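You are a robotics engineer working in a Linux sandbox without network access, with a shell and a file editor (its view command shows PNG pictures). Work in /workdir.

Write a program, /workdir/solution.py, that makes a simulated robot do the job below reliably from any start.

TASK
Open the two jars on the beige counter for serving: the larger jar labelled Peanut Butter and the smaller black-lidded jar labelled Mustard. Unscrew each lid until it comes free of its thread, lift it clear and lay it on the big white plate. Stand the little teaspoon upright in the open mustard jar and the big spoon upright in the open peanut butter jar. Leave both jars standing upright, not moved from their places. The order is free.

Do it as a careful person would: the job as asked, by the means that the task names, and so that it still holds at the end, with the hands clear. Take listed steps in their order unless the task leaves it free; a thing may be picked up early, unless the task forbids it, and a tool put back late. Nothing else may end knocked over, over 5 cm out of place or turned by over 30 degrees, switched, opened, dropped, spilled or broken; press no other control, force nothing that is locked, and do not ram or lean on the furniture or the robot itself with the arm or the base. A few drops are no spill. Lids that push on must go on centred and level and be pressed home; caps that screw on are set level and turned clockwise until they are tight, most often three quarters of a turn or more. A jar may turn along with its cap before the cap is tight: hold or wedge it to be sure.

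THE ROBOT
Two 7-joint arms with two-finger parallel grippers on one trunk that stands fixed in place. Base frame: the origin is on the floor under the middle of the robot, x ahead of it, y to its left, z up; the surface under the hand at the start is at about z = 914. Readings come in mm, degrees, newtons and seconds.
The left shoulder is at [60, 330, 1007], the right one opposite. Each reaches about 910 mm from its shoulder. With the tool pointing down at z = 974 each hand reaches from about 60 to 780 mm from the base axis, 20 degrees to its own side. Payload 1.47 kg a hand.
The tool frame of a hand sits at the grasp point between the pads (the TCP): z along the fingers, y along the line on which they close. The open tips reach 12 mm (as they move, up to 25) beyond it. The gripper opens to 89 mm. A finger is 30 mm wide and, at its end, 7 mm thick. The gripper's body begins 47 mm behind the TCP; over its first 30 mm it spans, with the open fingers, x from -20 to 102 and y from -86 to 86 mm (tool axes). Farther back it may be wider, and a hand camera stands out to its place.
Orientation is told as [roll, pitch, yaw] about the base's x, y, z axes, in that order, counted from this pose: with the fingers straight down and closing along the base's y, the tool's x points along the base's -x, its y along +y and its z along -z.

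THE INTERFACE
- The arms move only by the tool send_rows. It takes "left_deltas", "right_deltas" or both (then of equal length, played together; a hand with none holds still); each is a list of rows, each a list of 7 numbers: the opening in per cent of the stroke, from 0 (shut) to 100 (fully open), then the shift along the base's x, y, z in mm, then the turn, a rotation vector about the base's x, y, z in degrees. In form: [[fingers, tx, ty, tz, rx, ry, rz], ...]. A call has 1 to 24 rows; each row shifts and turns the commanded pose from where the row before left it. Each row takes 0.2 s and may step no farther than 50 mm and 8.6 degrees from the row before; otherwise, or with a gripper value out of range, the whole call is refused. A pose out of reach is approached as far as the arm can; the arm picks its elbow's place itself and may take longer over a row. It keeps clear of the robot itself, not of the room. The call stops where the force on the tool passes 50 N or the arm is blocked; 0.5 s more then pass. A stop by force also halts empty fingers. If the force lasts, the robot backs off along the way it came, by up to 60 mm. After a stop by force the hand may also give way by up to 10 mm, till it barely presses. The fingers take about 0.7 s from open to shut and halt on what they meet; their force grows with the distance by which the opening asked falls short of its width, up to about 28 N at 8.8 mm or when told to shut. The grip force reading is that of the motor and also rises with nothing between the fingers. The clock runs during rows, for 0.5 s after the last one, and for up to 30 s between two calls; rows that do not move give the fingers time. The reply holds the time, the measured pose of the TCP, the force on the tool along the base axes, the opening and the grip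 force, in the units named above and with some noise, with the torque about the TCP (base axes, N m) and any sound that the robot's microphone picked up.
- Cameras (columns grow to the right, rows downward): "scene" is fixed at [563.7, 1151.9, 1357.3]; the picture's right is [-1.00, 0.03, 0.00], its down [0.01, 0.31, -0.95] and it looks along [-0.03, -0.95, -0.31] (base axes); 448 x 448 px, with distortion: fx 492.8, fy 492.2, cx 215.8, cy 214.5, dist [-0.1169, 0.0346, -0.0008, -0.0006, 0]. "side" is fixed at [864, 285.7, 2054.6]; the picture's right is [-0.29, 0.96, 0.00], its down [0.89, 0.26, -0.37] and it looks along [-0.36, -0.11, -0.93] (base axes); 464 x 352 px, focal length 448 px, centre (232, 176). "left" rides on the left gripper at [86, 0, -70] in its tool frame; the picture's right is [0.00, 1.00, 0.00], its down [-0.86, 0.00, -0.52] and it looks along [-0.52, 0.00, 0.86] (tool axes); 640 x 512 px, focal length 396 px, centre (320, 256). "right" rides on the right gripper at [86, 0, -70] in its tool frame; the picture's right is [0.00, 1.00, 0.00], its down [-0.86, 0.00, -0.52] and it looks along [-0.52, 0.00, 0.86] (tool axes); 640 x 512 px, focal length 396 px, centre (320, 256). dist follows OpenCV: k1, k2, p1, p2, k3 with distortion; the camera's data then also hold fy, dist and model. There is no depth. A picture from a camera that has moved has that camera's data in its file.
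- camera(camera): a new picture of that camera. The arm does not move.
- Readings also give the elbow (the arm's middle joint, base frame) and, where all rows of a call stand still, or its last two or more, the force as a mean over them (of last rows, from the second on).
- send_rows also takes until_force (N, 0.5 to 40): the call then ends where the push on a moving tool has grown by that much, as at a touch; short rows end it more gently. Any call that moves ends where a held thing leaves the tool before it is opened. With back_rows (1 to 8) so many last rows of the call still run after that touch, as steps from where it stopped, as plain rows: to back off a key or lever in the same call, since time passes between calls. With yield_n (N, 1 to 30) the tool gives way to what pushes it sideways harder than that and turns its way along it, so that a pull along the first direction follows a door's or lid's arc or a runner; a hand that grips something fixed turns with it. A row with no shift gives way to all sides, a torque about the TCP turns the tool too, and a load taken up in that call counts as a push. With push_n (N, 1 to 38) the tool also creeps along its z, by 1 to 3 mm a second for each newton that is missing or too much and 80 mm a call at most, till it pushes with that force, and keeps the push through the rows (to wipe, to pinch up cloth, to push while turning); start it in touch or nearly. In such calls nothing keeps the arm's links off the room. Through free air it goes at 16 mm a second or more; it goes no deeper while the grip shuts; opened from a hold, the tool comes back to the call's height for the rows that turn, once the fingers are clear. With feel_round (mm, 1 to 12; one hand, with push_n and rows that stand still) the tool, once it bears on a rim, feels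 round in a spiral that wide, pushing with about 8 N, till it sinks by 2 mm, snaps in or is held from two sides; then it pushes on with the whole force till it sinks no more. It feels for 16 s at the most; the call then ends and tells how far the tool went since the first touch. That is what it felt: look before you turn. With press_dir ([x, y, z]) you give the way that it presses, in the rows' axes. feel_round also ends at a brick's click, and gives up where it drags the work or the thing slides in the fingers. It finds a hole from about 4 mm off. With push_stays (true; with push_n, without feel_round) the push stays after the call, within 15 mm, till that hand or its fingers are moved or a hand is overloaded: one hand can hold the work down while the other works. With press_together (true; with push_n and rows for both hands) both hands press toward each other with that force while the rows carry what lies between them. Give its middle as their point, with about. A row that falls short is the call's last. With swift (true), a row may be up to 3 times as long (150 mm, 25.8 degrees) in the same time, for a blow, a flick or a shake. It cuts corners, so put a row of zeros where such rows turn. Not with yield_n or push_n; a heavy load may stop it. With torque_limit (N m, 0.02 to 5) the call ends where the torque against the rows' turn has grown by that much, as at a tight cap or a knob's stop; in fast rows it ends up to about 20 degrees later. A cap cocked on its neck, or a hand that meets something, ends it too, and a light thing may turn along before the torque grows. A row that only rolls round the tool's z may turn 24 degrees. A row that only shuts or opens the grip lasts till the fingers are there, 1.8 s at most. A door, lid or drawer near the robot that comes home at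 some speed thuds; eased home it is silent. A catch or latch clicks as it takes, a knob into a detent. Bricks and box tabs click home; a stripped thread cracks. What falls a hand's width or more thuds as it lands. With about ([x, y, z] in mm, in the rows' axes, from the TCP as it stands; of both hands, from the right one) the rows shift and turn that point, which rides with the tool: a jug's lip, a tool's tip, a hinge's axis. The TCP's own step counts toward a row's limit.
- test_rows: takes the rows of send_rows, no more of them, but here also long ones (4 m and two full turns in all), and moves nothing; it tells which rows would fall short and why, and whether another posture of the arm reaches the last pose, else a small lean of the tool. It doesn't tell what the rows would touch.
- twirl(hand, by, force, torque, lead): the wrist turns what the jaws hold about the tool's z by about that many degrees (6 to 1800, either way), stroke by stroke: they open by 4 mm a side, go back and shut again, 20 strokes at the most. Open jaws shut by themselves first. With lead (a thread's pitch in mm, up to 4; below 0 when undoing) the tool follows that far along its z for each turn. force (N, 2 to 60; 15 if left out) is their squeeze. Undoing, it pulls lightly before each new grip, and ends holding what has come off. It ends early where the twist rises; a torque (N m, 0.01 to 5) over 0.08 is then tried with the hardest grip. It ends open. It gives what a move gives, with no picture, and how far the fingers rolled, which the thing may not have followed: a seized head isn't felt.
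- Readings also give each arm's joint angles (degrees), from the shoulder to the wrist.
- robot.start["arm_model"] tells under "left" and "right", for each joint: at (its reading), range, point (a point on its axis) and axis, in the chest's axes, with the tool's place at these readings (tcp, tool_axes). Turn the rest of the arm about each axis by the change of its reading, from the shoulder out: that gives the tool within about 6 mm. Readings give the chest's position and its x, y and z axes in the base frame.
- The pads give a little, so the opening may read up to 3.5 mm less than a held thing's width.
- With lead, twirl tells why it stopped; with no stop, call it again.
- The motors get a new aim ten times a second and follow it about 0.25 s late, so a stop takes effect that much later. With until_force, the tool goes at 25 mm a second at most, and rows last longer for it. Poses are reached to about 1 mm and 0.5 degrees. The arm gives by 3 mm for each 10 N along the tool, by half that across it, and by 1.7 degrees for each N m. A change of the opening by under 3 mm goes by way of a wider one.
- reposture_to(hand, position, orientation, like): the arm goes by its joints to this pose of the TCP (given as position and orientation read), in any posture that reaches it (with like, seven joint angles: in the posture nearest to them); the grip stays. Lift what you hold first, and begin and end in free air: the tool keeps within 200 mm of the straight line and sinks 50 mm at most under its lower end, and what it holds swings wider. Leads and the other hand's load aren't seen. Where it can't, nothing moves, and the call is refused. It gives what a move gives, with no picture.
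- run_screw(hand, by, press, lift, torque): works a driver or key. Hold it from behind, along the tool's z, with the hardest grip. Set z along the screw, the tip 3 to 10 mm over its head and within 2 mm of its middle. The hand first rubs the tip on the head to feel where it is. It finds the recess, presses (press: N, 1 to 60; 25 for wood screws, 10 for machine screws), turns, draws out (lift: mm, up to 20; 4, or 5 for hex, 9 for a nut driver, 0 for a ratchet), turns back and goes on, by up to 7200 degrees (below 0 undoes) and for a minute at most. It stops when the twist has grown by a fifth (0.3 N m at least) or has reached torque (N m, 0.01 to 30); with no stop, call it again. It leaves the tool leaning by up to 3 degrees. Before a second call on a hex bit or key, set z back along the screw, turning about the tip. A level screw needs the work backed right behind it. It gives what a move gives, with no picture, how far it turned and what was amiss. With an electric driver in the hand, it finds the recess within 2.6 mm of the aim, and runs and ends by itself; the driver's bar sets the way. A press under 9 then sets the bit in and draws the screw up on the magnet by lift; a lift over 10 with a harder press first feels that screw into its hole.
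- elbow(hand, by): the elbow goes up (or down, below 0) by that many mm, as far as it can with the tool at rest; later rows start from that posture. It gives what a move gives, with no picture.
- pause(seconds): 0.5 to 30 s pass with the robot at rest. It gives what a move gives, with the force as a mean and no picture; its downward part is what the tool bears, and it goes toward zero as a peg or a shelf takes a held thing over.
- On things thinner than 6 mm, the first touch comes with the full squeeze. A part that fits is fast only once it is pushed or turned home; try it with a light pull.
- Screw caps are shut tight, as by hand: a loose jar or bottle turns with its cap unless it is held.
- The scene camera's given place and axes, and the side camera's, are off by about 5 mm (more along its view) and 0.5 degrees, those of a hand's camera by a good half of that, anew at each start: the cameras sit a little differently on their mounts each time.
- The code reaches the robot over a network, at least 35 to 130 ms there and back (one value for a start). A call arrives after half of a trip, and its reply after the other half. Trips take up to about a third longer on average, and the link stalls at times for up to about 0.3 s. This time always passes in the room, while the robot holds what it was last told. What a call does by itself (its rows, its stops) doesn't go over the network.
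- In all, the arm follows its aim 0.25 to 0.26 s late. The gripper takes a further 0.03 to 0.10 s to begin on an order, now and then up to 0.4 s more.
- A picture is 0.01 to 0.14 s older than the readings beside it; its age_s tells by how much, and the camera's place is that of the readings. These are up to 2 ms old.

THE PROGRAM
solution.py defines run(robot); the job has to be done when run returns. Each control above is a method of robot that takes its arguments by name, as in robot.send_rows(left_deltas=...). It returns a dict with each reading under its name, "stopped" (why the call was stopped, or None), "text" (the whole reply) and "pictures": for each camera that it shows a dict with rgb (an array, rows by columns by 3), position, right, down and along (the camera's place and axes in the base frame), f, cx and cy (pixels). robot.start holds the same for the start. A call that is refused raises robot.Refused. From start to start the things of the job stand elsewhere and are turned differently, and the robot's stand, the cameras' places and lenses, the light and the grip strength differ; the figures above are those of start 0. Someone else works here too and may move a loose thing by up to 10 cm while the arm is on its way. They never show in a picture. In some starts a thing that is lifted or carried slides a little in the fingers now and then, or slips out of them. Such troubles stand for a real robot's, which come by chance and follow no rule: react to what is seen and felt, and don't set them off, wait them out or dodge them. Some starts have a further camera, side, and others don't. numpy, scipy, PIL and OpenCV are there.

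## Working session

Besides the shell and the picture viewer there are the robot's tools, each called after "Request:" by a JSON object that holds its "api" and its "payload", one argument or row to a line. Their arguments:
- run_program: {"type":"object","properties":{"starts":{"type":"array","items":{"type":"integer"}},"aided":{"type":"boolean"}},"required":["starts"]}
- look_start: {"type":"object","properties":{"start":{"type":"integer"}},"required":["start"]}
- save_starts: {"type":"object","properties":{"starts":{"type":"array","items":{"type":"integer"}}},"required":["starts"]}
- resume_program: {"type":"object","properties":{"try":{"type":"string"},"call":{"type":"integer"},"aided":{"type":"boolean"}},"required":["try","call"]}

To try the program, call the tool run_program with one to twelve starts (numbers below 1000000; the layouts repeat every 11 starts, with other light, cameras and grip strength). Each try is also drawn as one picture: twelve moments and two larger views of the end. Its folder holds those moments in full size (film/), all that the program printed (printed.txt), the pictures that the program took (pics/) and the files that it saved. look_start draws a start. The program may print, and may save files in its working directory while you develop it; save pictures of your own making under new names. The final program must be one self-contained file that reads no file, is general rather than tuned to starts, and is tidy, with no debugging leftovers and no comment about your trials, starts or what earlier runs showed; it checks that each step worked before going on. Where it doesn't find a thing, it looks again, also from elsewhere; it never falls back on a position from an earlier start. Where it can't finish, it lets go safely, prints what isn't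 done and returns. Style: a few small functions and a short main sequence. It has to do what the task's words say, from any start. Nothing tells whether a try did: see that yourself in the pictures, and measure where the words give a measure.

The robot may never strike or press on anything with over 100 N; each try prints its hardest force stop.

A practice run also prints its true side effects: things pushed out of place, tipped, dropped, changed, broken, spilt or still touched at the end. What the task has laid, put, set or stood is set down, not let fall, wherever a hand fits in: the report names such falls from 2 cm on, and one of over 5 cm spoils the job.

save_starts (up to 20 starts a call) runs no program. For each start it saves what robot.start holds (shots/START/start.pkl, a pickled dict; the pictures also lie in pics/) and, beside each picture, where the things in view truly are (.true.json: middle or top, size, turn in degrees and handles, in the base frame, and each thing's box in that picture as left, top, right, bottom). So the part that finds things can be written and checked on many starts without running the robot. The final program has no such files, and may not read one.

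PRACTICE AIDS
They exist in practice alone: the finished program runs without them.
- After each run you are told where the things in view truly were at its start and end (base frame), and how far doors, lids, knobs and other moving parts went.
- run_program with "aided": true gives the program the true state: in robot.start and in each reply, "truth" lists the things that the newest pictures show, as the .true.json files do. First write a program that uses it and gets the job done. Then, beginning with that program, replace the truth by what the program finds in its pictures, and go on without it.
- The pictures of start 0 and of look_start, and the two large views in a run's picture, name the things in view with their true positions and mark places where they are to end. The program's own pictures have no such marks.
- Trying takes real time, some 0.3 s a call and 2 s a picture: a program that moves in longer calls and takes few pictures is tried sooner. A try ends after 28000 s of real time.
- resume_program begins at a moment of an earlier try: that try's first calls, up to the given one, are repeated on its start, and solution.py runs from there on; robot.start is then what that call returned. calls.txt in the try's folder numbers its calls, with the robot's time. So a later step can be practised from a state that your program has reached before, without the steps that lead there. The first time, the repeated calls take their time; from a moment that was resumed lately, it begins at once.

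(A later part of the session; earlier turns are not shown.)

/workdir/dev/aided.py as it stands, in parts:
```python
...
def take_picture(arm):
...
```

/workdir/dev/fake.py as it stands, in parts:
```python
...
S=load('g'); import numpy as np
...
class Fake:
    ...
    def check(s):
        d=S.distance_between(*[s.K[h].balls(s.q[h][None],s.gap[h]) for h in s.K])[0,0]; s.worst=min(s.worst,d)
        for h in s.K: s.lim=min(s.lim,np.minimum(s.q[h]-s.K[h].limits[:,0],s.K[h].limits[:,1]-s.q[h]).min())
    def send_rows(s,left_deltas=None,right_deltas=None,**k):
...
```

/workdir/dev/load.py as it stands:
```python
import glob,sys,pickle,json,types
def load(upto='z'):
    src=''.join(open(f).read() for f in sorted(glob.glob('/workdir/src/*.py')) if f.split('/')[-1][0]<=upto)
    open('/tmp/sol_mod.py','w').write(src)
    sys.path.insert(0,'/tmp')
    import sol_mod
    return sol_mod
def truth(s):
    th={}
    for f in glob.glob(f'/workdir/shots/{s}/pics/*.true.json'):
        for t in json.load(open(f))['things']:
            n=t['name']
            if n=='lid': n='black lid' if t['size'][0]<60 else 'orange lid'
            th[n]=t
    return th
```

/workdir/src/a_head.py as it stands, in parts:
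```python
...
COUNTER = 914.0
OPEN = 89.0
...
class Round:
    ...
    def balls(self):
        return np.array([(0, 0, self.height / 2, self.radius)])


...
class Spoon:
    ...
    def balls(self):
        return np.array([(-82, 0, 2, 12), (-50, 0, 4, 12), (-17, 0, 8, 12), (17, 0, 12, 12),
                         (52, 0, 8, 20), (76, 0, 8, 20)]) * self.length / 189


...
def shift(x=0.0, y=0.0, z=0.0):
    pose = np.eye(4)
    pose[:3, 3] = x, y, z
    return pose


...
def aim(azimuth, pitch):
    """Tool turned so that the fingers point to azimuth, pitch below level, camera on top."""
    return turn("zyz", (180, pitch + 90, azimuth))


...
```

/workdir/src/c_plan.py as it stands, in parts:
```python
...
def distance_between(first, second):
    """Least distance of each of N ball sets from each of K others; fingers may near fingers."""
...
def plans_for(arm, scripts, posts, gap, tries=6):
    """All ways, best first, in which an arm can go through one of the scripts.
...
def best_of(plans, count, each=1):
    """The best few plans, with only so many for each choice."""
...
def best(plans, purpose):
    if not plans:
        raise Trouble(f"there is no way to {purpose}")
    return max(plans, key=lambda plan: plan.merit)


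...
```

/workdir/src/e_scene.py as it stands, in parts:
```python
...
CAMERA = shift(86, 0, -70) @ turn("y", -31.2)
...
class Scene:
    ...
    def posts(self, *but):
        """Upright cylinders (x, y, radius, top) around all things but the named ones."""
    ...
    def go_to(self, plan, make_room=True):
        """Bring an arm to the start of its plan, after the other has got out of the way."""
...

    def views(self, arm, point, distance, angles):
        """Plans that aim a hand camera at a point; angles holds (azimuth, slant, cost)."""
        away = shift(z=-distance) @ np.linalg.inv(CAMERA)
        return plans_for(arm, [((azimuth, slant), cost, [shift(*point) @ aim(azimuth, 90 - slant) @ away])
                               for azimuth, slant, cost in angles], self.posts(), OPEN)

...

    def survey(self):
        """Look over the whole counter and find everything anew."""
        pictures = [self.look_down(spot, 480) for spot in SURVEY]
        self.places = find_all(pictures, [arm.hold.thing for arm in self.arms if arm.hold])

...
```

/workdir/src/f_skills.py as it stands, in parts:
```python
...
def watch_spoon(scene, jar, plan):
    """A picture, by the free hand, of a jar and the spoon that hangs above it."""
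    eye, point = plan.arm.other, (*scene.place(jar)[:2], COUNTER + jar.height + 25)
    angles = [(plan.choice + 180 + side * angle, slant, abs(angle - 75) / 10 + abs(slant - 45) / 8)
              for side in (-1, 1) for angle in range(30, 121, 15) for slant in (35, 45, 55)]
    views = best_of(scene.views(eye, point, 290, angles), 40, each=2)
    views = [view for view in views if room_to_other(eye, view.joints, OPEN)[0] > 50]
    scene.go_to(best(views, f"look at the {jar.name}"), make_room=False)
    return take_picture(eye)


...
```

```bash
    def send_rows(s,left_deltas=None,right_deltas=None,**k):
        h='left' if left_deltas else 'right'
        for r in left_deltas or right_deltas:
            assert np.linalg.norm(r[1:4])<=50 and np.linalg.norm(r[4:])<=8.6 and 0<=r[0]<=100,r
            c=s.cmd[h].copy(); c[:3,3]+=r[1:4]; c[:3,:3]=Rot.from_rotvec(r[4:],degrees=True).as_matrix()@c[:3,:3]; s.cmd[h]=c
            s.q[h]=s.K[h].solve(s.q[h][None],c[None],3)[0][0]; s.t+=.2
            if r[0]>0: s.gap[h]=r[0]*.89
            s.check()
        s.t+=.6; return s.out()
    def reposture_to(s,hand,position,orientation,like):
        q0=s.q[hand]; s.t+=.6+np.abs(like-q0).max()/50
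        for f in np.linspace(0,1,12): s.q[hand]=q0+(np.array(like)-q0)*f; s.check()
        s.cmd[hand]=s.K[hand].poses(s.q[hand][None])[0]; return s.out()
    def pause(s,seconds): s.t+=seconds; return s.out()
def close_on(arm,thing,width): arm.opening=0; arm.robot.gap[arm.side]=width; arm.grip(0)
S.close_on=close_on
_feel=S.feel_to
S.feel_to=lambda arm,pose,beyond=0,slack=4:_feel(arm,pose,0,slack)
def ttf(arm,lid,stroke):
    for i in range(5):
        if i: arm.grip(arm.gap+14); arm.glide(*stroke[::-1],spin=40)
        close_on(arm,lid,2*lid.radius); arm.glide(*stroke[1:],spin=30)
S.turn_till_free=ttf
S.take_picture=lambda arm:arm
S.find_near=lambda p,t,place:place
S.find_grip=lambda p,arm:arm.hold.grip
S.is_standing=lambda *a:True
SC=[]
_i=S.Scene.__init__
def ini(self,r): _i(self,r); SC.append(self)
S.Scene.__init__=ini
S.find_all=lambda pics,held: dict(SC[-1].places) or dict(pics[0].robot.places)
SHK={0:(682,-200),4:(850,-35)}
def layout(seed):
    s=seed%11; th=truth(s)
    if s+11<20: th.update({k:v for k,v in truth(s+11).items() if k not in th})
    P=S.truth_places(th.values())
    if s in SHK: P[S.SHAKER]=S.Place(*SHK[s])
    if seed>=11:
        rng=np.random.default_rng(seed); sc=S.Scene.__new__(S.Scene); sc.places=P; sc.standing=set()
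        for k in rng.permutation(5)[:3]:
            t=[S.MUSTARD,S.PEANUT,S.PLATE,S.MUSTARD.spoon,S.PEANUT.spoon][k]
            for _ in range(30):
                n=P[t].moved(rng.uniform(30,100),rng.uniform(0,360),rng.uniform(-180,180) if k>2 else 0)
                if sc.room_for(t,n,getattr(t,'lid',None))>35 and 330<n.x<900:
                    P[t]=n
                    if k<2: P[t.lid]=n._replace(height=t.lid_seat)
                    break
    return pickle.load(open(f'/workdir/shots/{seed%20}/start.pkl','rb')),P
if __name__=='__main__':
    import warnings; warnings.simplefilter('ignore')
    verbose='-v' in sys.argv
    for seed in [int(a) for a in sys.argv[1:] if a!='-v']:
        st,P=layout(seed); r=Fake(st,P); buf=io.StringIO(); t=time.process_time()
        with contextlib.redirect_stdout(buf):
            try: S.run(r)
            except S.Trouble as e: print('Trouble FINAL',e)
        sc=SC[-1]; txt=buf.getvalue()
        print('seed',seed,'lids',[sc.on_plate(j.lid) for j in S.JARS],'spoons',len(sc.standing),'time %.0f calls %d cpu %.0f armroom %.0f limit %.0f'%(r.t,r.calls,time.process_time()-t,r.worst,r.lim),'aside',txt.count('set_aside'),'shift',txt.count('shift_spoon'),[l for l in txt.splitlines() if l.startswith('Trouble')],flush=True)
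        if verbose: print({k.name:np.round(v).tolist() for k,v in P.items()}); print('\n'.join(l for l in txt.splitlines() if 'stroke' not in l))
E
export OMP_NUM_THREADS=1; python dev/fake.py 0 -v
```

```text
seed 0 lids [True, True] spoons 2 time 209 calls 123 cpu 20 armroom 15 limit 13 aside 0 shift 0 []
{'peanut butter jar': [521.0, 149.0, 0.0, 0.0], 'plate': [736.0, 91.0, 0.0, 0.0], 'mustard jar': [407.0, -148.0, 0.0, 0.0], 'teaspoon': [487.0, -46.0, 0.0, 21.0], 'big spoon': [629.0, 481.0, 0.0, 67.0], 'black lid': [407.0, -148.0, 76.0, 0.0], 'orange lid': [521.0, 149.0, 93.0, 0.0], 'shaker': [682.0, -200.0, 0.0, 0.0]}
[11] recover  ->  cpu 0.4 
[11] plan_unscrewing peanut butter jar -> <left [0, 105] merit -17.5><right [0, 10] merit -9.8> cpu 5.9 
[63] unscrew peanut butter jar ->  cpu 6.9 
[78] put_down left [732.0, 127.0, 6.0, 120.0] ->  cpu 0.1 z 1032.2 gap 89.0
[78] lay_lid left ->  cpu 1.8 z 1032.2 gap 89.0
[78] plan_unscrewing mustard jar -> <left [75, 120] merit -35.9><right [75, 16] merit -15.9> cpu 6.3 
[130] unscrew mustard jar ->  cpu 7.2 
[138] put_down left [704.0, 56.0, 6.0, 90.0] ->  cpu 0.1 z 1038.5 gap 89.0
[138] lay_lid left ->  cpu 0.3 z 1038.5 gap 89.0
[151] pick_up <left [487.0, -46.0, 0.0, 21.0] merit -8.6> hold teaspoon ->  cpu 0.2 
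[172] stand_spoon mustard jar left ->  cpu 0.9 z 1046.0 gap 89.0
[183] pick_up <left [629.0, 481.0, 0.0, 67.0] merit -1.9> hold big spoon ->  cpu 0.5 
[203] stand_spoon peanut butter jar left ->  cpu 0.8 z 1069.9 gap 89.0
```

```bash
cd /workdir; export OMP_NUM_THREADS=1; (python dev/fake.py $(seq 1 2 43) > /tmp/f1.txt 2>&1 &  python dev/fake.py $(seq 2 2 44) > /tmp/f2.txt 2>&1; wait); sort -k2 -n /tmp/f1.txt /tmp/f2.txt | cut -c1-260
```

```text
seed 1 lids [True, True] spoons 1 time 282 calls 172 cpu 24 armroom 6 limit 25 aside 1 shift 1 ['Trouble: there is no way to look at the peanut butter jar.', 'Trouble: there is no way to look at the peanut butter jar.', 'Trouble: there is no way to look at the
seed 2 lids [True, True] spoons 2 time 209 calls 125 cpu 18 armroom 15 limit 23 aside 0 shift 0 []
seed 3 lids [True, True] spoons 0 time 308 calls 190 cpu 26 armroom 9 limit 12 aside 2 shift 0 ['Trouble: there is no way to look at the mustard jar.', 'Trouble: there is no way to look at the mustard jar.', 'Trouble: there is no way to look at the mustard jar
seed 4 lids [False, True] spoons 2 time 316 calls 203 cpu 35 armroom 4 limit 15 aside 7 shift 0 []
seed 5 lids [True, True] spoons 2 time 231 calls 138 cpu 26 armroom 15 limit 23 aside 0 shift 1 []
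seed 6 lids [True, True] spoons 2 time 228 calls 134 cpu 25 armroom 10 limit 12 aside 0 shift 0 []
seed 7 lids [True, True] spoons 2 time 235 calls 142 cpu 31 armroom 8 limit 12 aside 0 shift 1 []
seed 8 lids [True, True] spoons 2 time 217 calls 125 cpu 17 armroom 15 limit 18 aside 0 shift 0 []
seed 9 lids [True, True] spoons 1 time 260 calls 155 cpu 23 armroom 2 limit 17 aside 1 shift 0 ['Trouble: there is no way to look at the mustard jar.', 'Trouble: there is no way to look at the mustard jar.', 'Trouble: there is no way to look at the mustard jar
seed 10 lids [True, True] spoons 2 time 219 calls 135 cpu 21 armroom 8 limit 14 aside 0 shift 1 []
seed 11 lids [True, True] spoons 2 time 236 calls 142 cpu 22 armroom 8 limit 14 aside 0 shift 1 []
seed 12 lids [True, True] spoons 1 time 275 calls 174 cpu 24 armroom 6 limit 26 aside 1 shift 1 ['Trouble: there is no way to look at the peanut butter jar.', 'Trouble: there is no way to look at the peanut butter jar.', 'Trouble: there is no way to look at th
seed 13 lids [True, True] spoons 2 time 206 calls 124 cpu 17 armroom 15 limit 22 aside 0 shift 0 []
seed 14 lids [True, True] spoons 1 time 257 calls 156 cpu 21 armroom 15 limit 20 aside 1 shift 0 ['Trouble: there is no way to look at the mustard jar.', 'Trouble: there is no way to look at the mustard jar.', 'Trouble: there is no way to look at the mustard j
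seed 15 lids [True, True] spoons 2 time 225 calls 130 cpu 17 armroom 8 limit 14 aside 0 shift 0 []
seed 16 lids [True, True] spoons 1 time 277 calls 176 cpu 27 armroom 14 limit 30 aside 1 shift 1 ['Trouble: there is no way to look at the peanut butter jar.', 'Trouble: there is no way to look at the peanut butter jar.', 'Trouble: there is no way to look at t
seed 17 lids [True, True] spoons 2 time 214 calls 125 cpu 17 armroom 15 limit 18 aside 0 shift 0 []
seed 18 lids [True, True] spoons 2 time 229 calls 138 cpu 27 armroom 15 limit 11 aside 0 shift 1 []
seed 19 lids [True, True] spoons 2 time 211 calls 122 cpu 17 armroom -1 limit 13 aside 0 shift 0 []
seed 20 lids [True, True] spoons 2 time 227 calls 130 cpu 17 armroom 11 limit 24 aside 0 shift 0 ['Trouble: there is no way to look at the mustard jar.']
seed 21 lids [True, True] spoons 2 time 231 calls 139 cpu 21 armroom 10 limit 11 aside 0 shift 1 []
seed 22 lids [True, True] spoons 2 time 229 calls 136 cpu 20 armroom -35 limit 23 aside 0 shift 0 ['Trouble: there is no way to look at the mustard jar.']
seed 23 lids [True, True] spoons 1 time 288 calls 180 cpu 29 armroom 8 limit 17 aside 1 shift 1 ['Trouble: there is no way to look at the peanut butter jar.', 'Trouble: there is no way to look at the peanut butter jar.', 'Trouble: there is no way to look at th
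seed 24 lids [True, True] spoons 2 time 204 calls 123 cpu 16 armroom 15 limit 28 aside 0 shift 0 []
seed 25 lids [True, True] spoons 1 time 264 calls 166 cpu 21 armroom 9 limit 11 aside 1 shift 0 ['Trouble: there is no way to look at the peanut butter jar.', 'Trouble: there is no way to look at the peanut butter jar.', 'Trouble: there is no way to look at th
seed 26 lids [True, True] spoons 2 time 216 calls 128 cpu 17 armroom 10 limit 25 aside 0 shift 0 []
seed 27 lids [True, True] spoons 1 time 302 calls 190 cpu 30 armroom 8 limit 16 aside 1 shift 2 ['Trouble: there is no way to look at the peanut butter jar.', 'Trouble: there is no way to look at the peanut butter jar.', 'Trouble: there is no way to look at th
seed 28 lids [True, True] spoons 2 time 237 calls 143 cpu 20 armroom 8 limit 12 aside 0 shift 1 []
seed 29 lids [True, True] spoons 2 time 237 calls 144 cpu 29 armroom 15 limit 16 aside 0 shift 1 []
seed 30 lids [True, True] spoons 2 time 215 calls 124 cpu 18 armroom 2 limit 32 aside 0 shift 0 []
seed 31 lids [True, True] spoons 2 time 214 calls 127 cpu 16 armroom 2 limit 24 aside 0 shift 0 []
seed 32 lids [True, True] spoons 2 time 230 calls 139 cpu 21 armroom 10 limit 19 aside 0 shift 1 []
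seed 33 lids [True, True] spoons 2 time 278 calls 165 cpu 24 armroom -17 limit 25 aside 0 shift 0 ['Trouble: there is no way to look at the mustard jar.', 'Trouble: there is no way to look at the mustard jar.', 'Trouble: there is no way to look at the mustard 
seed 34 lids [True, True] spoons 1 time 276 calls 173 cpu 24 armroom -4 limit 30 aside 1 shift 1 ['Trouble: there is no way to look at the peanut butter jar.', 'Trouble: there is no way to look at the peanut butter jar.', 'Trouble: there is no way to look at t
seed 35 lids [True, True] spoons 2 time 206 calls 125 cpu 15 armroom 8 limit 21 aside 0 shift 0 []
seed 36 lids [True, True] spoons 1 time 258 calls 155 cpu 20 armroom 9 limit 35 aside 1 shift 0 ['Trouble: there is no way to look at the mustard jar.', 'Trouble: there is no way to look at the mustard jar.', 'Trouble: there is no way to look at the mustard ja
seed 37 lids [True, False] spoons 1 time 155 calls 99 cpu 24 armroom 8 limit 37 aside 0 shift 0 ['Trouble: there is no way to unscrew the orange lid.', 'Trouble: there is no way to unscrew the orange lid.', 'Trouble: there is no way to unscrew the orange lid.'
seed 38 lids [True, True] spoons 1 time 307 calls 189 cpu 32 armroom 15 limit 28 aside 1 shift 2 ['Trouble: there is no way to look at the peanut butter jar.', 'Trouble: there is no way to look at the peanut butter jar.', 'Trouble: there is no way to look at t
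seed 39 lids [True, True] spoons 2 time 222 calls 128 cpu 22 armroom 15 limit 12 aside 0 shift 0 []
seed 40 lids [True, True] spoons 2 time 211 calls 126 cpu 26 armroom 15 limit 14 aside 0 shift 0 []
seed 41 lids [True, True] spoons 2 time 212 calls 124 cpu 17 armroom 14 limit 12 aside 0 shift 0 []
seed 42 lids [True, True] spoons 1 time 279 calls 173 cpu 25 armroom 8 limit 19 aside 1 shift 1 ['Trouble: there is no way to look at the mustard jar.', 'Trouble: there is no way to look at the mustard jar.', 'Trouble: there is no way to look at the mustard ja
seed 43 lids [True, True] spoons 2 time 225 calls 139 cpu 21 armroom 8 limit 24 aside 0 shift 1 []
seed 44 lids [True, True] spoons 2 time 234 calls 141 cpu 21 armroom -10 limit 21 aside 0 shift 1 []
```

```bash
cd /workdir; export OMP_NUM_THREADS=1; python - <<'E'
s=open('src/e_scene.py').read()
a=s.index("    def views("); b=s.index("    def survey(")
s=s[:a]+'''    def views(self, arm, point, options):
        """Plans that aim a hand camera at a point; options maps (azimuth, slant, distance) to a cost."""
        scripts = [(option, cost, [shift(*point) @ aim(option[0], 90 - option[1])
                                   @ shift(z=-option[2]) @ np.linalg.inv(CAMERA)])
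                   for option, cost in options.items()]
        return plans_for(arm, scripts, self.posts(), OPEN)

    def look_down(self, spot, distance):
        arm = min(self.arms, key=lambda arm: math.dist(arm.model.shoulder[:2], spot))
        options = {(azimuth, slant, distance): abs(azimuth) / 10 + slant / 3
                   for azimuth in (-20, 0, 20) for slant in (0, 15, 30)}
        self.go_to(best(self.views(arm, (*spot, COUNTER), options), "look"))
        return take_picture(arm)

'''+s[b:]
open('src/e_scene.py','w').write(s)
s=open('src/f_skills.py').read()
a=s.index("    angles = [(plan.choice"); b=s.index("    scene.go_to(best(views")
s=s[:a]+'''    options = {(plan.choice + 180 + side * angle, slant, distance):
               abs(angle - 75) / 10 + abs(slant - 45) / 8 + distance / 30
               for side in (-1, 1) for angle in range(30, 136, 15) for slant in (35, 50, 65)
               for distance in (290, 380, 480)}
    views = best_of(scene.views(eye, point, options), 100, each=2)
    insertion = plan.arm.model.balls(plan.joints, OPEN, plan.arm.load)
    views = [view for view in views
             if distance_between(eye.model.balls(view.joints, OPEN), insertion).min() > 40]
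'''+s[b:]
open('src/f_skills.py','w').write(s)
s=open('dev/fake.py').read()
s=s.replace("s.worst=min(s.worst,d)\n","\n        if d<s.worst:\n            import inspect; s.worst=d; s.where=[f'{f.function}:{f.lineno}' for f in inspect.stack()[2:9] if 'sol_mod' in f.filename][1:] if d<5 else ''\n")
s=s.replace("'aside',txt","r.where,'aside',txt").replace("[l for l in txt.splitlines() if l.startswith('Trouble')]","dict(S.Counter(l[9:] for l in txt.splitlines() if l.startswith('Trouble')))")
open('dev/fake.py','w').write(s)
E
(python dev/fake.py 1 3 9 12 14 16 19 22 23 30 > /tmp/f1.txt 2>&1 &  python dev/fake.py 25 27 33 34 36 38 42 44 31 > /tmp/f2.txt 2>&1; wait); sort -k2 -n /tmp/f1.txt /tmp/f2.txt | cut -c1-300; python dev/fake.py 4 37 -v | cut -c1-250 | head -50
```

```text
seed 1 lids [True, True] spoons 1 time 281 calls 172 cpu 22 armroom 6 limit 25  aside 1 shift 1 {'there is no way to look at the peanut butter jar.': 5}
seed 3 lids [True, True] spoons 2 time 213 calls 123 cpu 14 armroom 9 limit 12  aside 0 shift 0 {}
seed 9 lids [True, True] spoons 1 time 266 calls 158 cpu 23 armroom 2 limit 17 ['follow:289', 'glide:296', 'unscrew:801', 'work_on_lid:836'] aside 1 shift 0 {'there is no way to look at the mustard jar.': 5}
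seed 12 lids [True, True] spoons 1 time 273 calls 168 cpu 23 armroom 6 limit 32  aside 1 shift 1 {'there is no way to look at the peanut butter jar.': 5}
seed 14 lids [True, True] spoons 2 time 211 calls 127 cpu 15 armroom 15 limit 13  aside 0 shift 0 {}
seed 16 lids [True, True] spoons 2 time 231 calls 142 cpu 27 armroom 14 limit 29  aside 0 shift 1 {}
seed 19 lids [True, True] spoons 2 time 216 calls 124 cpu 19 armroom -1 limit 25 ['follow:289', 'glide:296', 'unscrew:801', 'work_on_lid:836'] aside 0 shift 0 {}
seed 22 lids [True, True] spoons 2 time 237 calls 139 cpu 23 armroom 10 limit 21  aside 0 shift 0 {'there is no way to look at the mustard jar.': 2}
seed 23 lids [True, True] spoons 2 time 249 calls 148 cpu 23 armroom 15 limit 29  aside 0 shift 1 {'there is no way to look at the peanut butter jar.': 1}
seed 25 lids [True, True] spoons 1 time 258 calls 163 cpu 19 armroom 9 limit 12  aside 1 shift 0 {'there is no way to look at the peanut butter jar.': 5}
seed 27 lids [True, True] spoons 2 time 282 calls 174 cpu 27 armroom 15 limit 16  aside 0 shift 2 {'there is no way to look at the mustard jar.': 1, 'there is no way to look at the peanut butter jar.': 1}
seed 30 lids [True, True] spoons 2 time 214 calls 123 cpu 19 armroom 2 limit 20 ['follow:289', 'glide:296', 'unscrew:792', 'work_on_lid:836'] aside 0 shift 0 {}
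seed 31 lids [True, True] spoons 2 time 229 calls 136 cpu 20 armroom 2 limit 27 ['follow:289', 'glide:296', 'unscrew:801', 'work_on_lid:836'] aside 0 shift 0 {'there is no way to look at the mustard jar.': 1}
seed 33 lids [True, True] spoons 1 time 280 calls 166 cpu 37 armroom -17 limit 25 ['swing_through:493', 'travel:506', 'go_to:573', 'stand_spoon:921'] aside 1 shift 0 {'there is no way to look at the mustard jar.': 5}
seed 34 lids [True, True] spoons 1 time 280 calls 174 cpu 23 armroom -4 limit 30 ['follow:289', 'glide:296', 'unscrew:792', 'work_on_lid:836'] aside 1 shift 1 {'there is no way to look at the peanut butter jar.': 5}
seed 36 lids [True, True] spoons 2 time 212 calls 126 cpu 16 armroom 9 limit 35  aside 0 shift 0 {}
seed 38 lids [True, True] spoons 2 time 258 calls 153 cpu 33 armroom 15 limit 27  aside 0 shift 2 {}
seed 42 lids [True, True] spoons 1 time 280 calls 171 cpu 27 armroom 8 limit 18  aside 1 shift 1 {'there is no way to look at the mustard jar.': 5}
seed 44 lids [True, True] spoons 1 time 289 calls 178 cpu 29 armroom 8 limit 32  aside 1 shift 1 {'there is no way to look at the mustard jar.': 5}
seed 4 lids [False, True] spoons 2 time 319 calls 205 cpu 36 armroom 4 limit 14 ['follow:289', 'glide:296', 'unscrew:801', 'work_on_lid:836'] aside 7 shift 0 {}
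{'peanut butter jar': [564.0, 266.0, 0.0, 0.0], 'plate': [879.0, 240.0, 0.0, 0.0], 'mustard jar': [533.0, 101.0, 0.0, 0.0], 'teaspoon': [573.0, -97.0, 0.0, 12.0], 'big spoon': [521.0, 456.0, 0.0, -90.0], 'black lid': [533.0, 101.0, 76.0, 0.0], 'orang
[11] recover  ->  cpu 0.6 
[11] plan_unscrewing peanut butter jar -> <left [225, 60] merit -34.6><right [15, 10] merit -10.0> cpu 3.7 
[67] unscrew peanut butter jar ->  cpu 5.4 
[83] put_down left [852.0, 264.0, 6.0, 0.0] ->  cpu 0.1 z 1034.1 gap 89.0
[83] lay_lid left ->  cpu 2.6 z 1034.1 gap 89.0
[83] plan_unscrewing mustard jar -> <left [90, 105] merit -94.1><right [90, 16] merit -15.7> cpu 4.9 
[136] unscrew mustard jar ->  cpu 5.8 
[146] put_down left [630.0, 0.0, 0.0, 90.0] ->  cpu 0.1 z 1031.1 gap 89.0
[146] set_aside left ->  cpu 1.0 z 1031.1 gap 89.0
[146] lay_lid left ->  cpu 1.0 z 1031.1 gap 89.0
[154] pick_up <left [630.0, 0.0, 0.0, 90.0] merit -74.5> hold black lid ->  cpu 0.2 
[154] take_lid black lid ->  cpu 1.8 
[162] put_down left [630.0, 0.0, 0.0, 90.0] ->  cpu 0.1 z 1031.1 gap 89.0
[162] set_aside left ->  cpu 0.9 z 1031.1 gap 89.0
[162] lay_lid left ->  cpu 0.9 z 1031.1 gap 89.0
[170] pick_up <left [630.0, 0.0, 0.0, 90.0] merit -74.5> hold black lid ->  cpu 0.2 
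[170] take_lid black lid ->  cpu 1.8 
[178] put_down left [630.0, 0.0, 0.0, 90.0] ->  cpu 0.1 z 1031.1 gap 89.0
[178] set_aside left ->  cpu 0.9 z 1031.1 gap 89.0
[178] lay_lid left ->  cpu 0.9 z 1031.1 gap 89.0
[186] pick_up <left [630.0, 0.0, 0.0, 90.0] merit -74.5> hold black lid ->  cpu 0.2 
[186] take_lid black lid ->  cpu 1.8 
[194] put_down left [630.0, 0.0, 0.0, 90.0] ->  cpu 0.1 z 1031.1 gap 89.0
[194] set_aside left ->  cpu 0.9 z 1031.1 gap 89.0
[194] lay_lid left ->  cpu 0.9 z 1031.1 gap 89.0
[202] pick_up <left [630.0, 0.0, 0.0, 90.0] merit -74.4> hold black lid ->  cpu 0.2 
[202] take_lid black lid ->  cpu 1.9 
[210] put_down left [630.0, 0.0, 0.0, 90.0] ->  cpu 0.1 z 1031.1 gap 89.0
[210] set_aside left ->  cpu 0.9 z 1031.1 gap 89.0
[210] lay_lid left ->  cpu 0.9 z 1031.1 gap 89.0
[218] pick_up <left [630.0, 0.0, 0.0, 90.0] merit -74.5> hold black lid ->  cpu 0.2 
[218] take_lid black lid ->  cpu 1.8 
[225] put_down left [630.0, 0.0, 0.0, 90.0] ->  cpu 0.1 z 1031.1 gap 89.0
[225] set_aside left ->  cpu 0.8 z 1031.1 gap 89.0
[225] lay_lid left ->  cpu 0.9 z 1031.1 gap 89.0
[234] pick_up <left [630.0, 0.0, 0.0, 90.0] merit -74.4> hold black lid ->  cpu 0.2 
[234] take_lid black lid ->  cpu 1.8 
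[241] put_down left [630.0, 0.0, 0.0, 90.0] ->  cpu 0.1 z 1031.1 gap 89.0
[241] set_aside left ->  cpu 0.9 z 1031.1 gap 89.0
[241] lay_lid left ->  cpu 0.9 z 1031.1 gap 89.0
[254] pick_up <left [573.0, -97.0, 0.0, 12.0] merit -3.8> hold teaspoon ->  cpu 0.2 
[275] stand_spoon mustard jar left ->  cpu 0.8 z 1046.0 gap 89.0
[286] pick_up <left [521.0, 456.0, 0.0, -90.0] merit -1.6> hold big spoon ->  cpu 1.0 
[309] stand_spoon peanut butter jar left ->  cpu 0.9 z 1069.9 gap 89.0
seed 37 lids [True, False] spoons 1 time 153 calls 99 cpu 25 armroom 8 limit 37  aside 0 shift 0 {'there is no way to unscrew the orange lid.': 5}
{'peanut butter jar': [655.0, 305.0, 0.0, 0.0], 'plate': [879.0, 240.0, 0.0, 0.0], 'mustard jar': [533.0, 101.0, 0.0, 0.0], 'teaspoon': [606.0, -70.0, 0.0, 137.0], 'big spoon': [488.0, 528.0, 0.0, -108.0], 'black lid': [533.0, 101.0, 76.0, 0.0], 'ora
[10] recover  ->  cpu 0.6 
[10] plan_unscrewing  peanut butter jar !! Trouble('there is no way to unscrew the orange lid')
```

```bash
cd /workdir; ls -la . src dev runs | head -100; wc -l src/*.py dev/*.py
```

```text
.:
total 84
drwxr-xr-x  9 agent agent  4096 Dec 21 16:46 .
drwxr-xr-x 22 root  root   4096 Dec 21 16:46 ..
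drwxr-xr-x  2 agent agent  4096 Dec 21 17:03 __pycache__
drwxr-xr-x  2 agent agent  4096 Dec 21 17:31 dev
drwxr-xr-x  2 agent agent  4096 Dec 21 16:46 pics
drwxr-xr-x 19 agent agent  4096 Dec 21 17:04 runs
drwxr-xr-x 22 agent agent  4096 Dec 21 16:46 shots
-rw-r--r--  1 agent agent 45237 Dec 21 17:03 solution.py
drwxr-xr-x  2 agent agent  4096 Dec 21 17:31 src
drwxr-xr-x  3 agent agent  4096 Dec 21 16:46 start0

dev:
total 29268
drwxr-xr-x 2 agent agent     4096 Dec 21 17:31 .
drwxr-xr-x 9 agent agent     4096 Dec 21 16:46 ..
-rw-r--r-- 1 agent agent   801343 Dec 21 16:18 a.png
-rw-r--r-- 1 agent agent     2290 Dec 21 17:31 aided.py
-rw-r--r-- 1 agent agent  1445030 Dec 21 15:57 b.png
-rw-r--r-- 1 agent agent      610 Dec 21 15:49 body.py
-rwxr-xr-x 1 agent agent      279 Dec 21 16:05 build.sh
-rw-r--r-- 1 agent agent     1968 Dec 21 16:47 e1.py
-rw-r--r-- 1 agent agent      843 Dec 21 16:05 exp.py
-rw-r--r-- 1 agent agent     4868 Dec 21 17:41 fake.py
-rw-r--r-- 1 agent agent     2471 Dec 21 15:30 kin.py
-rw-r--r-- 1 agent agent      559 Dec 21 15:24 lay.py
-rw-r--r-- 1 agent agent     4850 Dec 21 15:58 lib0.py
-rw-r--r-- 1 agent agent      543 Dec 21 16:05 load.py
-rw-r--r-- 1 agent agent  3401409 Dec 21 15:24 m0.png
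-rw-r--r-- 1 agent agent  3524524 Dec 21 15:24 m1.png
-rw-r--r-- 1 agent agent  3448294 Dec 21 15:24 m2.png
-rw-r--r-- 1 agent agent  3429204 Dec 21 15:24 m3.png
-rw-r--r-- 1 agent agent      631 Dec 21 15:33 mont.py
-rw-r--r-- 1 agent agent     1981 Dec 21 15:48 ov.py
-rw-r--r-- 1 agent agent      629 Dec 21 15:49 ov2.py
-rw-r--r-- 1 agent agent     1095 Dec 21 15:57 ov3.py
-rw-r--r-- 1 agent agent      916 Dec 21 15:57 ov4.py
-rw-r--r-- 1 agent agent     1822 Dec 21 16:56 plantest.py
-rw-r--r-- 1 agent agent 13811288 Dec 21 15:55 spoonviews.pkl
-rw-r--r-- 1 agent agent     1483 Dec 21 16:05 st0.py
-rw-r--r-- 1 agent agent     1010 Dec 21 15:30 t1.py
-rw-r--r-- 1 agent agent      946 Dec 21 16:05 t2.py
-rw-r--r-- 1 agent agent     2294 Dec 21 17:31 trace.py

runs:
total 76
drwxr-xr-x 19 agent agent 4096 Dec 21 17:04 .
drwxr-xr-x  9 agent agent 4096 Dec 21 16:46 ..
drwxr-xr-x  2 agent agent 4096 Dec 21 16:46 002_start0
drwxr-xr-x  2 agent agent 4096 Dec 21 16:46 003_start0
drwxr-xr-x  2 agent agent 4096 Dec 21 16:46 004_start0
drwxr-xr-x  2 agent agent 4096 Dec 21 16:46 005_start0
drwxr-xr-x  2 agent agent 4096 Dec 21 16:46 006_start0
drwxr-xr-x  2 agent agent 4096 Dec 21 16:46 007_start0
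drwxr-xr-x  2 agent agent 4096 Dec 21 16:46 008_start0
drwxr-xr-x  2 agent agent 4096 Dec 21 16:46 009_start0
drwxr-xr-x  2 agent agent 4096 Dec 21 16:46 010_start0
drwxr-xr-x  2 agent agent 4096 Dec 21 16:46 011_start0
drwxr-xr-x  2 agent agent 4096 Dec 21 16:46 012_start0
drwxr-xr-x  2 agent agent 4096 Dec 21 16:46 013_start0
drwxr-xr-x  2 agent agent 4096 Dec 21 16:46 014_start0
drwxr-xr-x  4 agent agent 4096 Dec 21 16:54 015_start0
drwxr-xr-x  4 agent agent 4096 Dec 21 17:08 016_start0
drwxr-xr-x  4 agent agent 4096 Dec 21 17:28 016_start1
drwxr-xr-x  4 agent agent 4096 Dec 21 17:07 016_start4

src:
total 60
drwxr-xr-x 2 agent agent  4096 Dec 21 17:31 .
drwxr-xr-x 9 agent agent  4096 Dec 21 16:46 ..
-rw-r--r-- 1 agent agent  3540 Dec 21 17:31 a_head.py
-rw-r--r-- 1 agent agent  9730 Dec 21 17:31 b_arm.py
-rw-r--r-- 1 agent agent  7410 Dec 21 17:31 c_plan.py
-rw-r--r-- 1 agent agent  4383 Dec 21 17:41 e_scene.py
-rw-r--r-- 1 agent agent 15223 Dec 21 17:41 f_skills.py
-rw-r--r-- 1 agent agent  1311 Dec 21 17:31 g_main.py
  125 src/a_head.py
  204 src/b_arm.py
  180 src/c_plan.py
   94 src/e_scene.py
  348 src/f_skills.py
   39 src/g_main.py
   42 dev/aided.py
    9 dev/body.py
   34 dev/e1.py
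   14 dev/exp.py
   83 dev/fake.py
   46 dev/kin.py
   10 dev/lay.py
   58 dev/lib0.py
   15 dev/load.py
    9 dev/mont.py
   33 dev/ov.py
    8 dev/ov2.py
   15 dev/ov3.py
   12 dev/ov4.py
   30 dev/plantest.py
    1 dev/st0.py
   18 dev/t1.py
   18 dev/t2.py
   42 dev/trace.py
 1487 total
```

```bash
cd /workdir; cat src/a_head.py src/b_arm.py
```

```text
"""Open the two jars, lay their lids on the plate and stand a spoon in each jar.

One hand holds a jar from the side while the other unscrews its lid from above. Things are
found with the hand cameras, and every motion is planned on a ball model of the arms.
Lengths are in mm and angles in degrees; a pose is a 4 x 4 matrix in the base frame.
"""
import itertools
import math
import warnings
from collections import Counter
from dataclasses import dataclass, replace
from typing import NamedTuple

import cv2
import numpy as np
from scipy.optimize import least_squares
from scipy.sparse.csgraph import dijkstra
from scipy.spatial.distance import cdist
from scipy.spatial.transform import Rotation

COUNTER = 914.0
OPEN = 89.0
WELL_RADIUS, WELL_FLOOR, JAR_FLOOR = 79, 6, 4


@dataclass(frozen=True)
class Round:
    name: str
    radius: float
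    height: float

    def balls(self):
        return np.array([(0, 0, self.height / 2, self.radius)])


@dataclass(frozen=True)
class Spoon:
    name: str
    length: float

    def balls(self):
        return np.array([(-82, 0, 2, 12), (-50, 0, 4, 12), (-17, 0, 8, 12), (17, 0, 12, 12),
                         (52, 0, 8, 20), (76, 0, 8, 20)]) * self.length / 189


@dataclass(frozen=True)
class Jar(Round):
    lid: Round
    lid_seat: float
    spoon: Spoon


MUSTARD = Jar("mustard jar", 30, 86, Round("black lid", 25.5, 13), 76, Spoon("teaspoon", 140))
PEANUT = Jar("peanut butter jar", 39, 110, Round("orange lid", 36.8, 20), 93,
             Spoon("big spoon", 189))
JARS = (MUSTARD, PEANUT)
PLATE, SHAKER = Round("plate", 134, 25), Round("shaker", 24, 90)


class Place(NamedTuple):
    """Where the underside of a thing is, above the counter; a spoon heads toward its bowl."""
    x: float
    y: float
    height: float = 0.0
    heading: float = 0.0

    @property
    def frame(self):
        return shift(self.x, self.y, COUNTER + self.height) @ turn("z", self.heading)

    def distance(self, other):
        return math.dist(self[:2], other[:2])

    def moved(self, way, azimuth, spin=0):
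        x, y, _ = way * direction(azimuth)
        return Place(self.x + x, self.y + y, self.height, self.heading + spin)


class Trouble(Exception):
    """A step did not work out."""


# ---------------------------------------------------------------- geometry

def direction(azimuth):
    return np.array([math.cos(math.radians(azimuth)), math.sin(math.radians(azimuth)), 0.0])


def shift(x=0.0, y=0.0, z=0.0):
    pose = np.eye(4)
    pose[:3, 3] = x, y, z
    return pose


def turn(axis, angle):
    pose = np.eye(4)
    pose[:3, :3] = Rotation.from_euler(axis, angle, degrees=True).as_matrix()
    return pose


def aim(azimuth, pitch):
    """Tool turned so that the fingers point to azimuth, pitch below level, camera on top."""
    return turn("zyz", (180, pitch + 90, azimuth))


def apply(pose, points):
    return points @ np.swapaxes(pose[..., :3, :3], -1, -2) + pose[..., None, :3, 3]


def move_balls(pose, balls):
    return np.column_stack([apply(pose, balls[:, :3]), balls[:, 3]])


def step_between(start, end):
    """Shift and rotation vector, in base axes, that lead from one pose to another."""
    spin = end[..., :3, :3] @ np.swapaxes(start[..., :3, :3], -1, -2)
    return np.concatenate([end[..., :3, 3] - start[..., :3, 3],
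                           Rotation.from_matrix(spin).as_rotvec(degrees=True)], -1)


def tip_reach(gap):
    """How far the finger tips stand beyond the TCP at an opening."""
    return math.sqrt(55 ** 2 - (gap / 2 - 9) ** 2) - 30


# ---------------------------------------------------------------- the arms

# Capsules (link, end, end, radius) of the right arm stretched upward, from its shoulder.
CAPSULES = [
    (0, (0, 0, -120), (0, 0, 0), 56), (0, (0, 0, 0), (0, 80, 0), 52),
    (1, (0, 85, 0), (0, 75, 90), 46), (1, (0, 75, 90), (0, 0, 160), 48),
    (2, (0, 0, 190), (0, 0, 250), 48), (2, (52, 10, 293), (52, -65, 293), 48),
    (3, (52, -70, 293), (-25, -60, 360), 44), (3, (-25, -40, 365), (-25, 0, 400), 46),
    (4, (-25, 0, 420), (-25, 0, 495), 44), (4, (-25, -20, 500), (-25, -65, 570), 32),
    (4, (-25, -65, 600), (-25, -65, 640), 34), (5, (-25, -50, 635), (-25, 20, 635), 42),
    (5, (-50, 0, 645), (-101, 0, 630), 42), (5, (-101, 0, 660), (-101, 0, 690), 42)]
# Balls (x, y, z, radius) of the hand in the tool frame: body, box at its back, camera.
HAND = [(4, y, -68, 24) for y in (-28, 0, 28)] + [
    (2, -22, -95, 33), (2, 22, -95, 33), (0, -12, -128, 39), (0, 12, -128, 39),
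    (0, -10, -162, 42), (0, 10, -162, 42), (92, 0, -78, 22), (60, 0, -104, 14)] + [
    (-42, y, z, 17) for y in (-9, 9) for z in (-85, -104)]
FINGER_BALLS = 8
TOOL_DOWN = np.diag([-1.0, 1.0, -1.0])


def hand_balls(gap):
    """The hand's balls at an opening; those of the fingers come last."""
    tip, half = tip_reach(gap), gap / 2
    links = [(0, side * (half + y), tip - z, 13)
             for side in (-1, 1) for y, z in ((13, 42), (24, 58), (31, 74))]
    fingers = [(x, side * (half + 6), tip - z, 9)
               for side in (-1, 1) for x in (-7, 7) for z in (8, 25)]
    return np.array(HAND + links + fingers, float)


class Kinematics:
    """Joint model of one arm, for many postures at a time."""

    def __init__(self, start, side):
        model, chest = start["arm_model"][side], np.array(start["chest position"])
        self.zero, self.limits = np.array(model["at"]), np.array(model["range"])
        self.points, self.axes = np.array(model["point"]) + chest, np.array(model["axis"])
        self.axes /= np.linalg.norm(self.axes, axis=1, keepdims=True)
        self.tool = shift(*(chest + model["tcp"]))
        self.tool[:3, :3] = Rotation.from_matrix(np.transpose(model["tool_axes"])).as_matrix()
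        self.shoulder = self.points[0]
        self.mirror = 1 if side == "right" else -1
        balls = [(link, *point, radius) for link, a, b, radius in CAPSULES
                 for point in np.linspace(a, b, 2 + int(math.dist(a, b) / 45))]
        balls = np.array(balls)
        self.ball_links, self.ball_radii = balls[:, 0].astype(int), balls[:, 4]
        upright = balls[:, None, 1:4] * (1, self.mirror, 1) + self.shoulder
        self.ball_centres = apply(np.linalg.inv(self.links(np.zeros((1, 7)))[0, self.ball_links]),
                                  upright)

    def links(self, joints):
        """Displacement of each link, (N, 7, 4, 4), for postures (N, 7)."""
        cross = np.cross(np.eye(3), self.axes[:, None])
        angle = np.radians(joints - self.zero)[..., None, None]
        frames = np.tile(np.eye(4), (len(joints), 7, 1, 1))
        frames[..., :3, :3] += np.sin(angle) * cross + (1 - np.cos(angle)) * (cross @ cross)
        frames[..., :3, 3] = self.points - (frames[..., :3, :3] @ self.points[..., None])[..., 0]
        for link in range(1, 7):
            frames[:, link] = frames[:, link - 1] @ frames[:, link]
        return frames

    def poses(self, joints):
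        return self.links(joints)[:, 6] @ self.tool

    def solve(self, joints, targets, rounds):
        """Go from these postures to the target poses by least joint motion, as the arm does."""
        weights = np.repeat([1 / 1000, math.pi / 180], 3)
        for _ in range(rounds):
            frames = self.links(joints)
            tool = frames[:, 6] @ self.tool
            axes = (frames[..., :3, :3] @ self.axes[..., None])[..., 0]
            levers = tool[:, None, :3, 3] - apply(frames, self.points[:, None])[:, :, 0]
            jacobian = np.concatenate([np.cross(axes, levers) / 1000, axes], 2)
            normal = np.swapaxes(jacobian, 1, 2) @ jacobian + 1e-4 * np.eye(6)
            miss = step_between(tool, targets) * weights
            change = np.degrees(jacobian @ np.linalg.solve(normal, miss[..., None]))[..., 0]
            change /= np.maximum(1, np.abs(change).max(1, keepdims=True) / 25)
            joints = np.clip(joints + change, *self.limits.T)
        miss = np.abs(step_between(self.poses(joints), targets)).max(1)
        return joints, miss < 0.5

    def seeds(self, targets, rng):
        """Random elbow-up postures that face the targets."""
        joints = rng.uniform((-25, 0, -45, 50, -150, -30, -150), (25, 55, 45, 130, 150, 150, 150),
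                             (len(targets), 7))
        way = targets[:, :2, 3] - self.shoulder[:2]
        joints[:, 0] += self.mirror * np.degrees(np.arctan2(way[:, 1], way[:, 0]))
        return joints

    def balls(self, joints, gap, load=()):
        """Centres (N, M, 3) and radii (M) of the balls of the links, a load and the hand."""
        frames = self.links(joints)
        riding = np.vstack([np.reshape(load, (-1, 4)), hand_balls(gap)])
        centres = np.concatenate([apply(frames[:, self.ball_links], self.ball_centres)[:, :, 0],
                                  apply(frames[:, 6] @ self.tool, riding[:, :3])], 1)
        return centres, np.concatenate([self.ball_radii, riding[:, 3]])

    def strain(self, joints):
        """Cost of postures that lie near a joint limit, at full stretch or twisted."""
        spare = np.minimum(joints - self.limits[:, 0], self.limits[:, 1] - joints).min(-1)
        return (np.maximum(0, 14 - spare) ** 2 / 3 + np.maximum(0, 48 - joints[..., 3]) ** 2 / 14
                + np.maximum(0, 25 - np.abs(joints[..., 5])) / 2
                + np.maximum(0, np.abs(joints[..., 2]) - 25) / 8
                + np.maximum(0, np.abs(joints[..., 4]) - 110) / 12)


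class Hold(NamedTuple):
    """A thing in a hand: the tool's pose in the thing's frame, and its width there."""
    thing: object
    grip: np.ndarray
    width: float


class Arm:
    """One arm of the robot: its readings, its commanded pose and its simple motions."""

    def __init__(self, robot, side, readings):
        self.robot, self.side, self.readings = robot, side, readings
        self.model = Kinematics(robot.start, side)
        self.commanded, self.opening = self.pose, OPEN
        self.hold = self.other = None

    def reading(self, name):
        return np.array(self.readings[f"{self.side}_{name}"], float)

    @property
    def pose(self):
        pose = shift(*self.reading("position"))
        pose[:3, :3] = turn("xyz", self.reading("orientation"))[:3, :3] @ TOOL_DOWN
        return pose

    @property
    def joints(self):
        return self.reading("joint angles")

    @property
    def gap(self):
        return float(self.reading("finger_gap"))

    @property
    def load(self):
        """Balls around the held thing, in the tool frame."""
        if self.hold is None:
            return ()
        return move_balls(np.linalg.inv(self.hold.grip), self.hold.thing.balls())

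    def send(self, rows, **options):
        """Play rows; return why they were stopped, or None."""
        self.readings.update(self.robot.send_rows(**{f"{self.side}_deltas": rows}, **options))
        if self.readings["stopped"]:
            self.commanded = self.pose
        return self.readings["stopped"]

    def follow(self, poses, speed=100, spin=35, **options):
        """Pass through the poses on straight lines, at speed mm and spin degrees a second."""
        rows = []
        for pose in poses:
            step = step_between(self.commanded, pose)
            seconds = max(np.linalg.norm(step[:3]) / speed, np.linalg.norm(step[3:]) / spin)
            count = max(1, math.ceil(seconds / 0.2))
            rows += [[100 * self.opening / OPEN, *(step / count).tolist()]] * count
            self.commanded = pose
        for first in range(0, len(rows), 24):
            stopped = self.send(rows[first:first + 24], **options)
            if stopped:
                return stopped
        return None

    def glide(self, *poses, **options):
        """Like follow, where nothing ought to be in the way."""
        stopped = self.follow(poses, **options)
        if stopped or np.linalg.norm(self.pose[:3, 3] - poses[-1][:3, 3]) > 8:
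            raise Trouble(f"the {self.side} hand did not get through: {stopped}")

    def settle(self, pose):
        """Take out what the tool is still off a pose that it was sent to."""
        self.rest()
        miss = pose[:3, 3] - self.pose[:3, 3]
        if np.linalg.norm(miss) > 0.8:
            self.follow([shift(*miss) @ self.commanded])

    def rest(self):
        """Stand still for a moment; return the mean force on the tool."""
        self.readings.update(self.robot.pause(seconds=0.5))
        return self.reading("mean force")

    def grip(self, opening):
        self.opening = min(opening, OPEN)
        self.send([[100 * self.opening / OPEN, 0, 0, 0, 0, 0, 0]])
        return self.gap

    def swing(self, joints):
        """Go by the joints to a posture."""
        pose = self.model.poses(joints[None])[0]
        with warnings.catch_warnings(action="ignore"):
            angles = Rotation.from_matrix(pose[:3, :3] @ TOOL_DOWN).as_euler("xyz", degrees=True)
        self.readings.update(self.robot.reposture_to(
            hand=self.side, position=pose[:3, 3].tolist(), orientation=angles.tolist(),
            like=joints.tolist()))
        self.commanded = self.pose if self.readings["stopped"] else pose
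        if self.readings["stopped"]:
            raise Trouble(f"the {self.side} arm was stopped: {self.readings['stopped']}")
```

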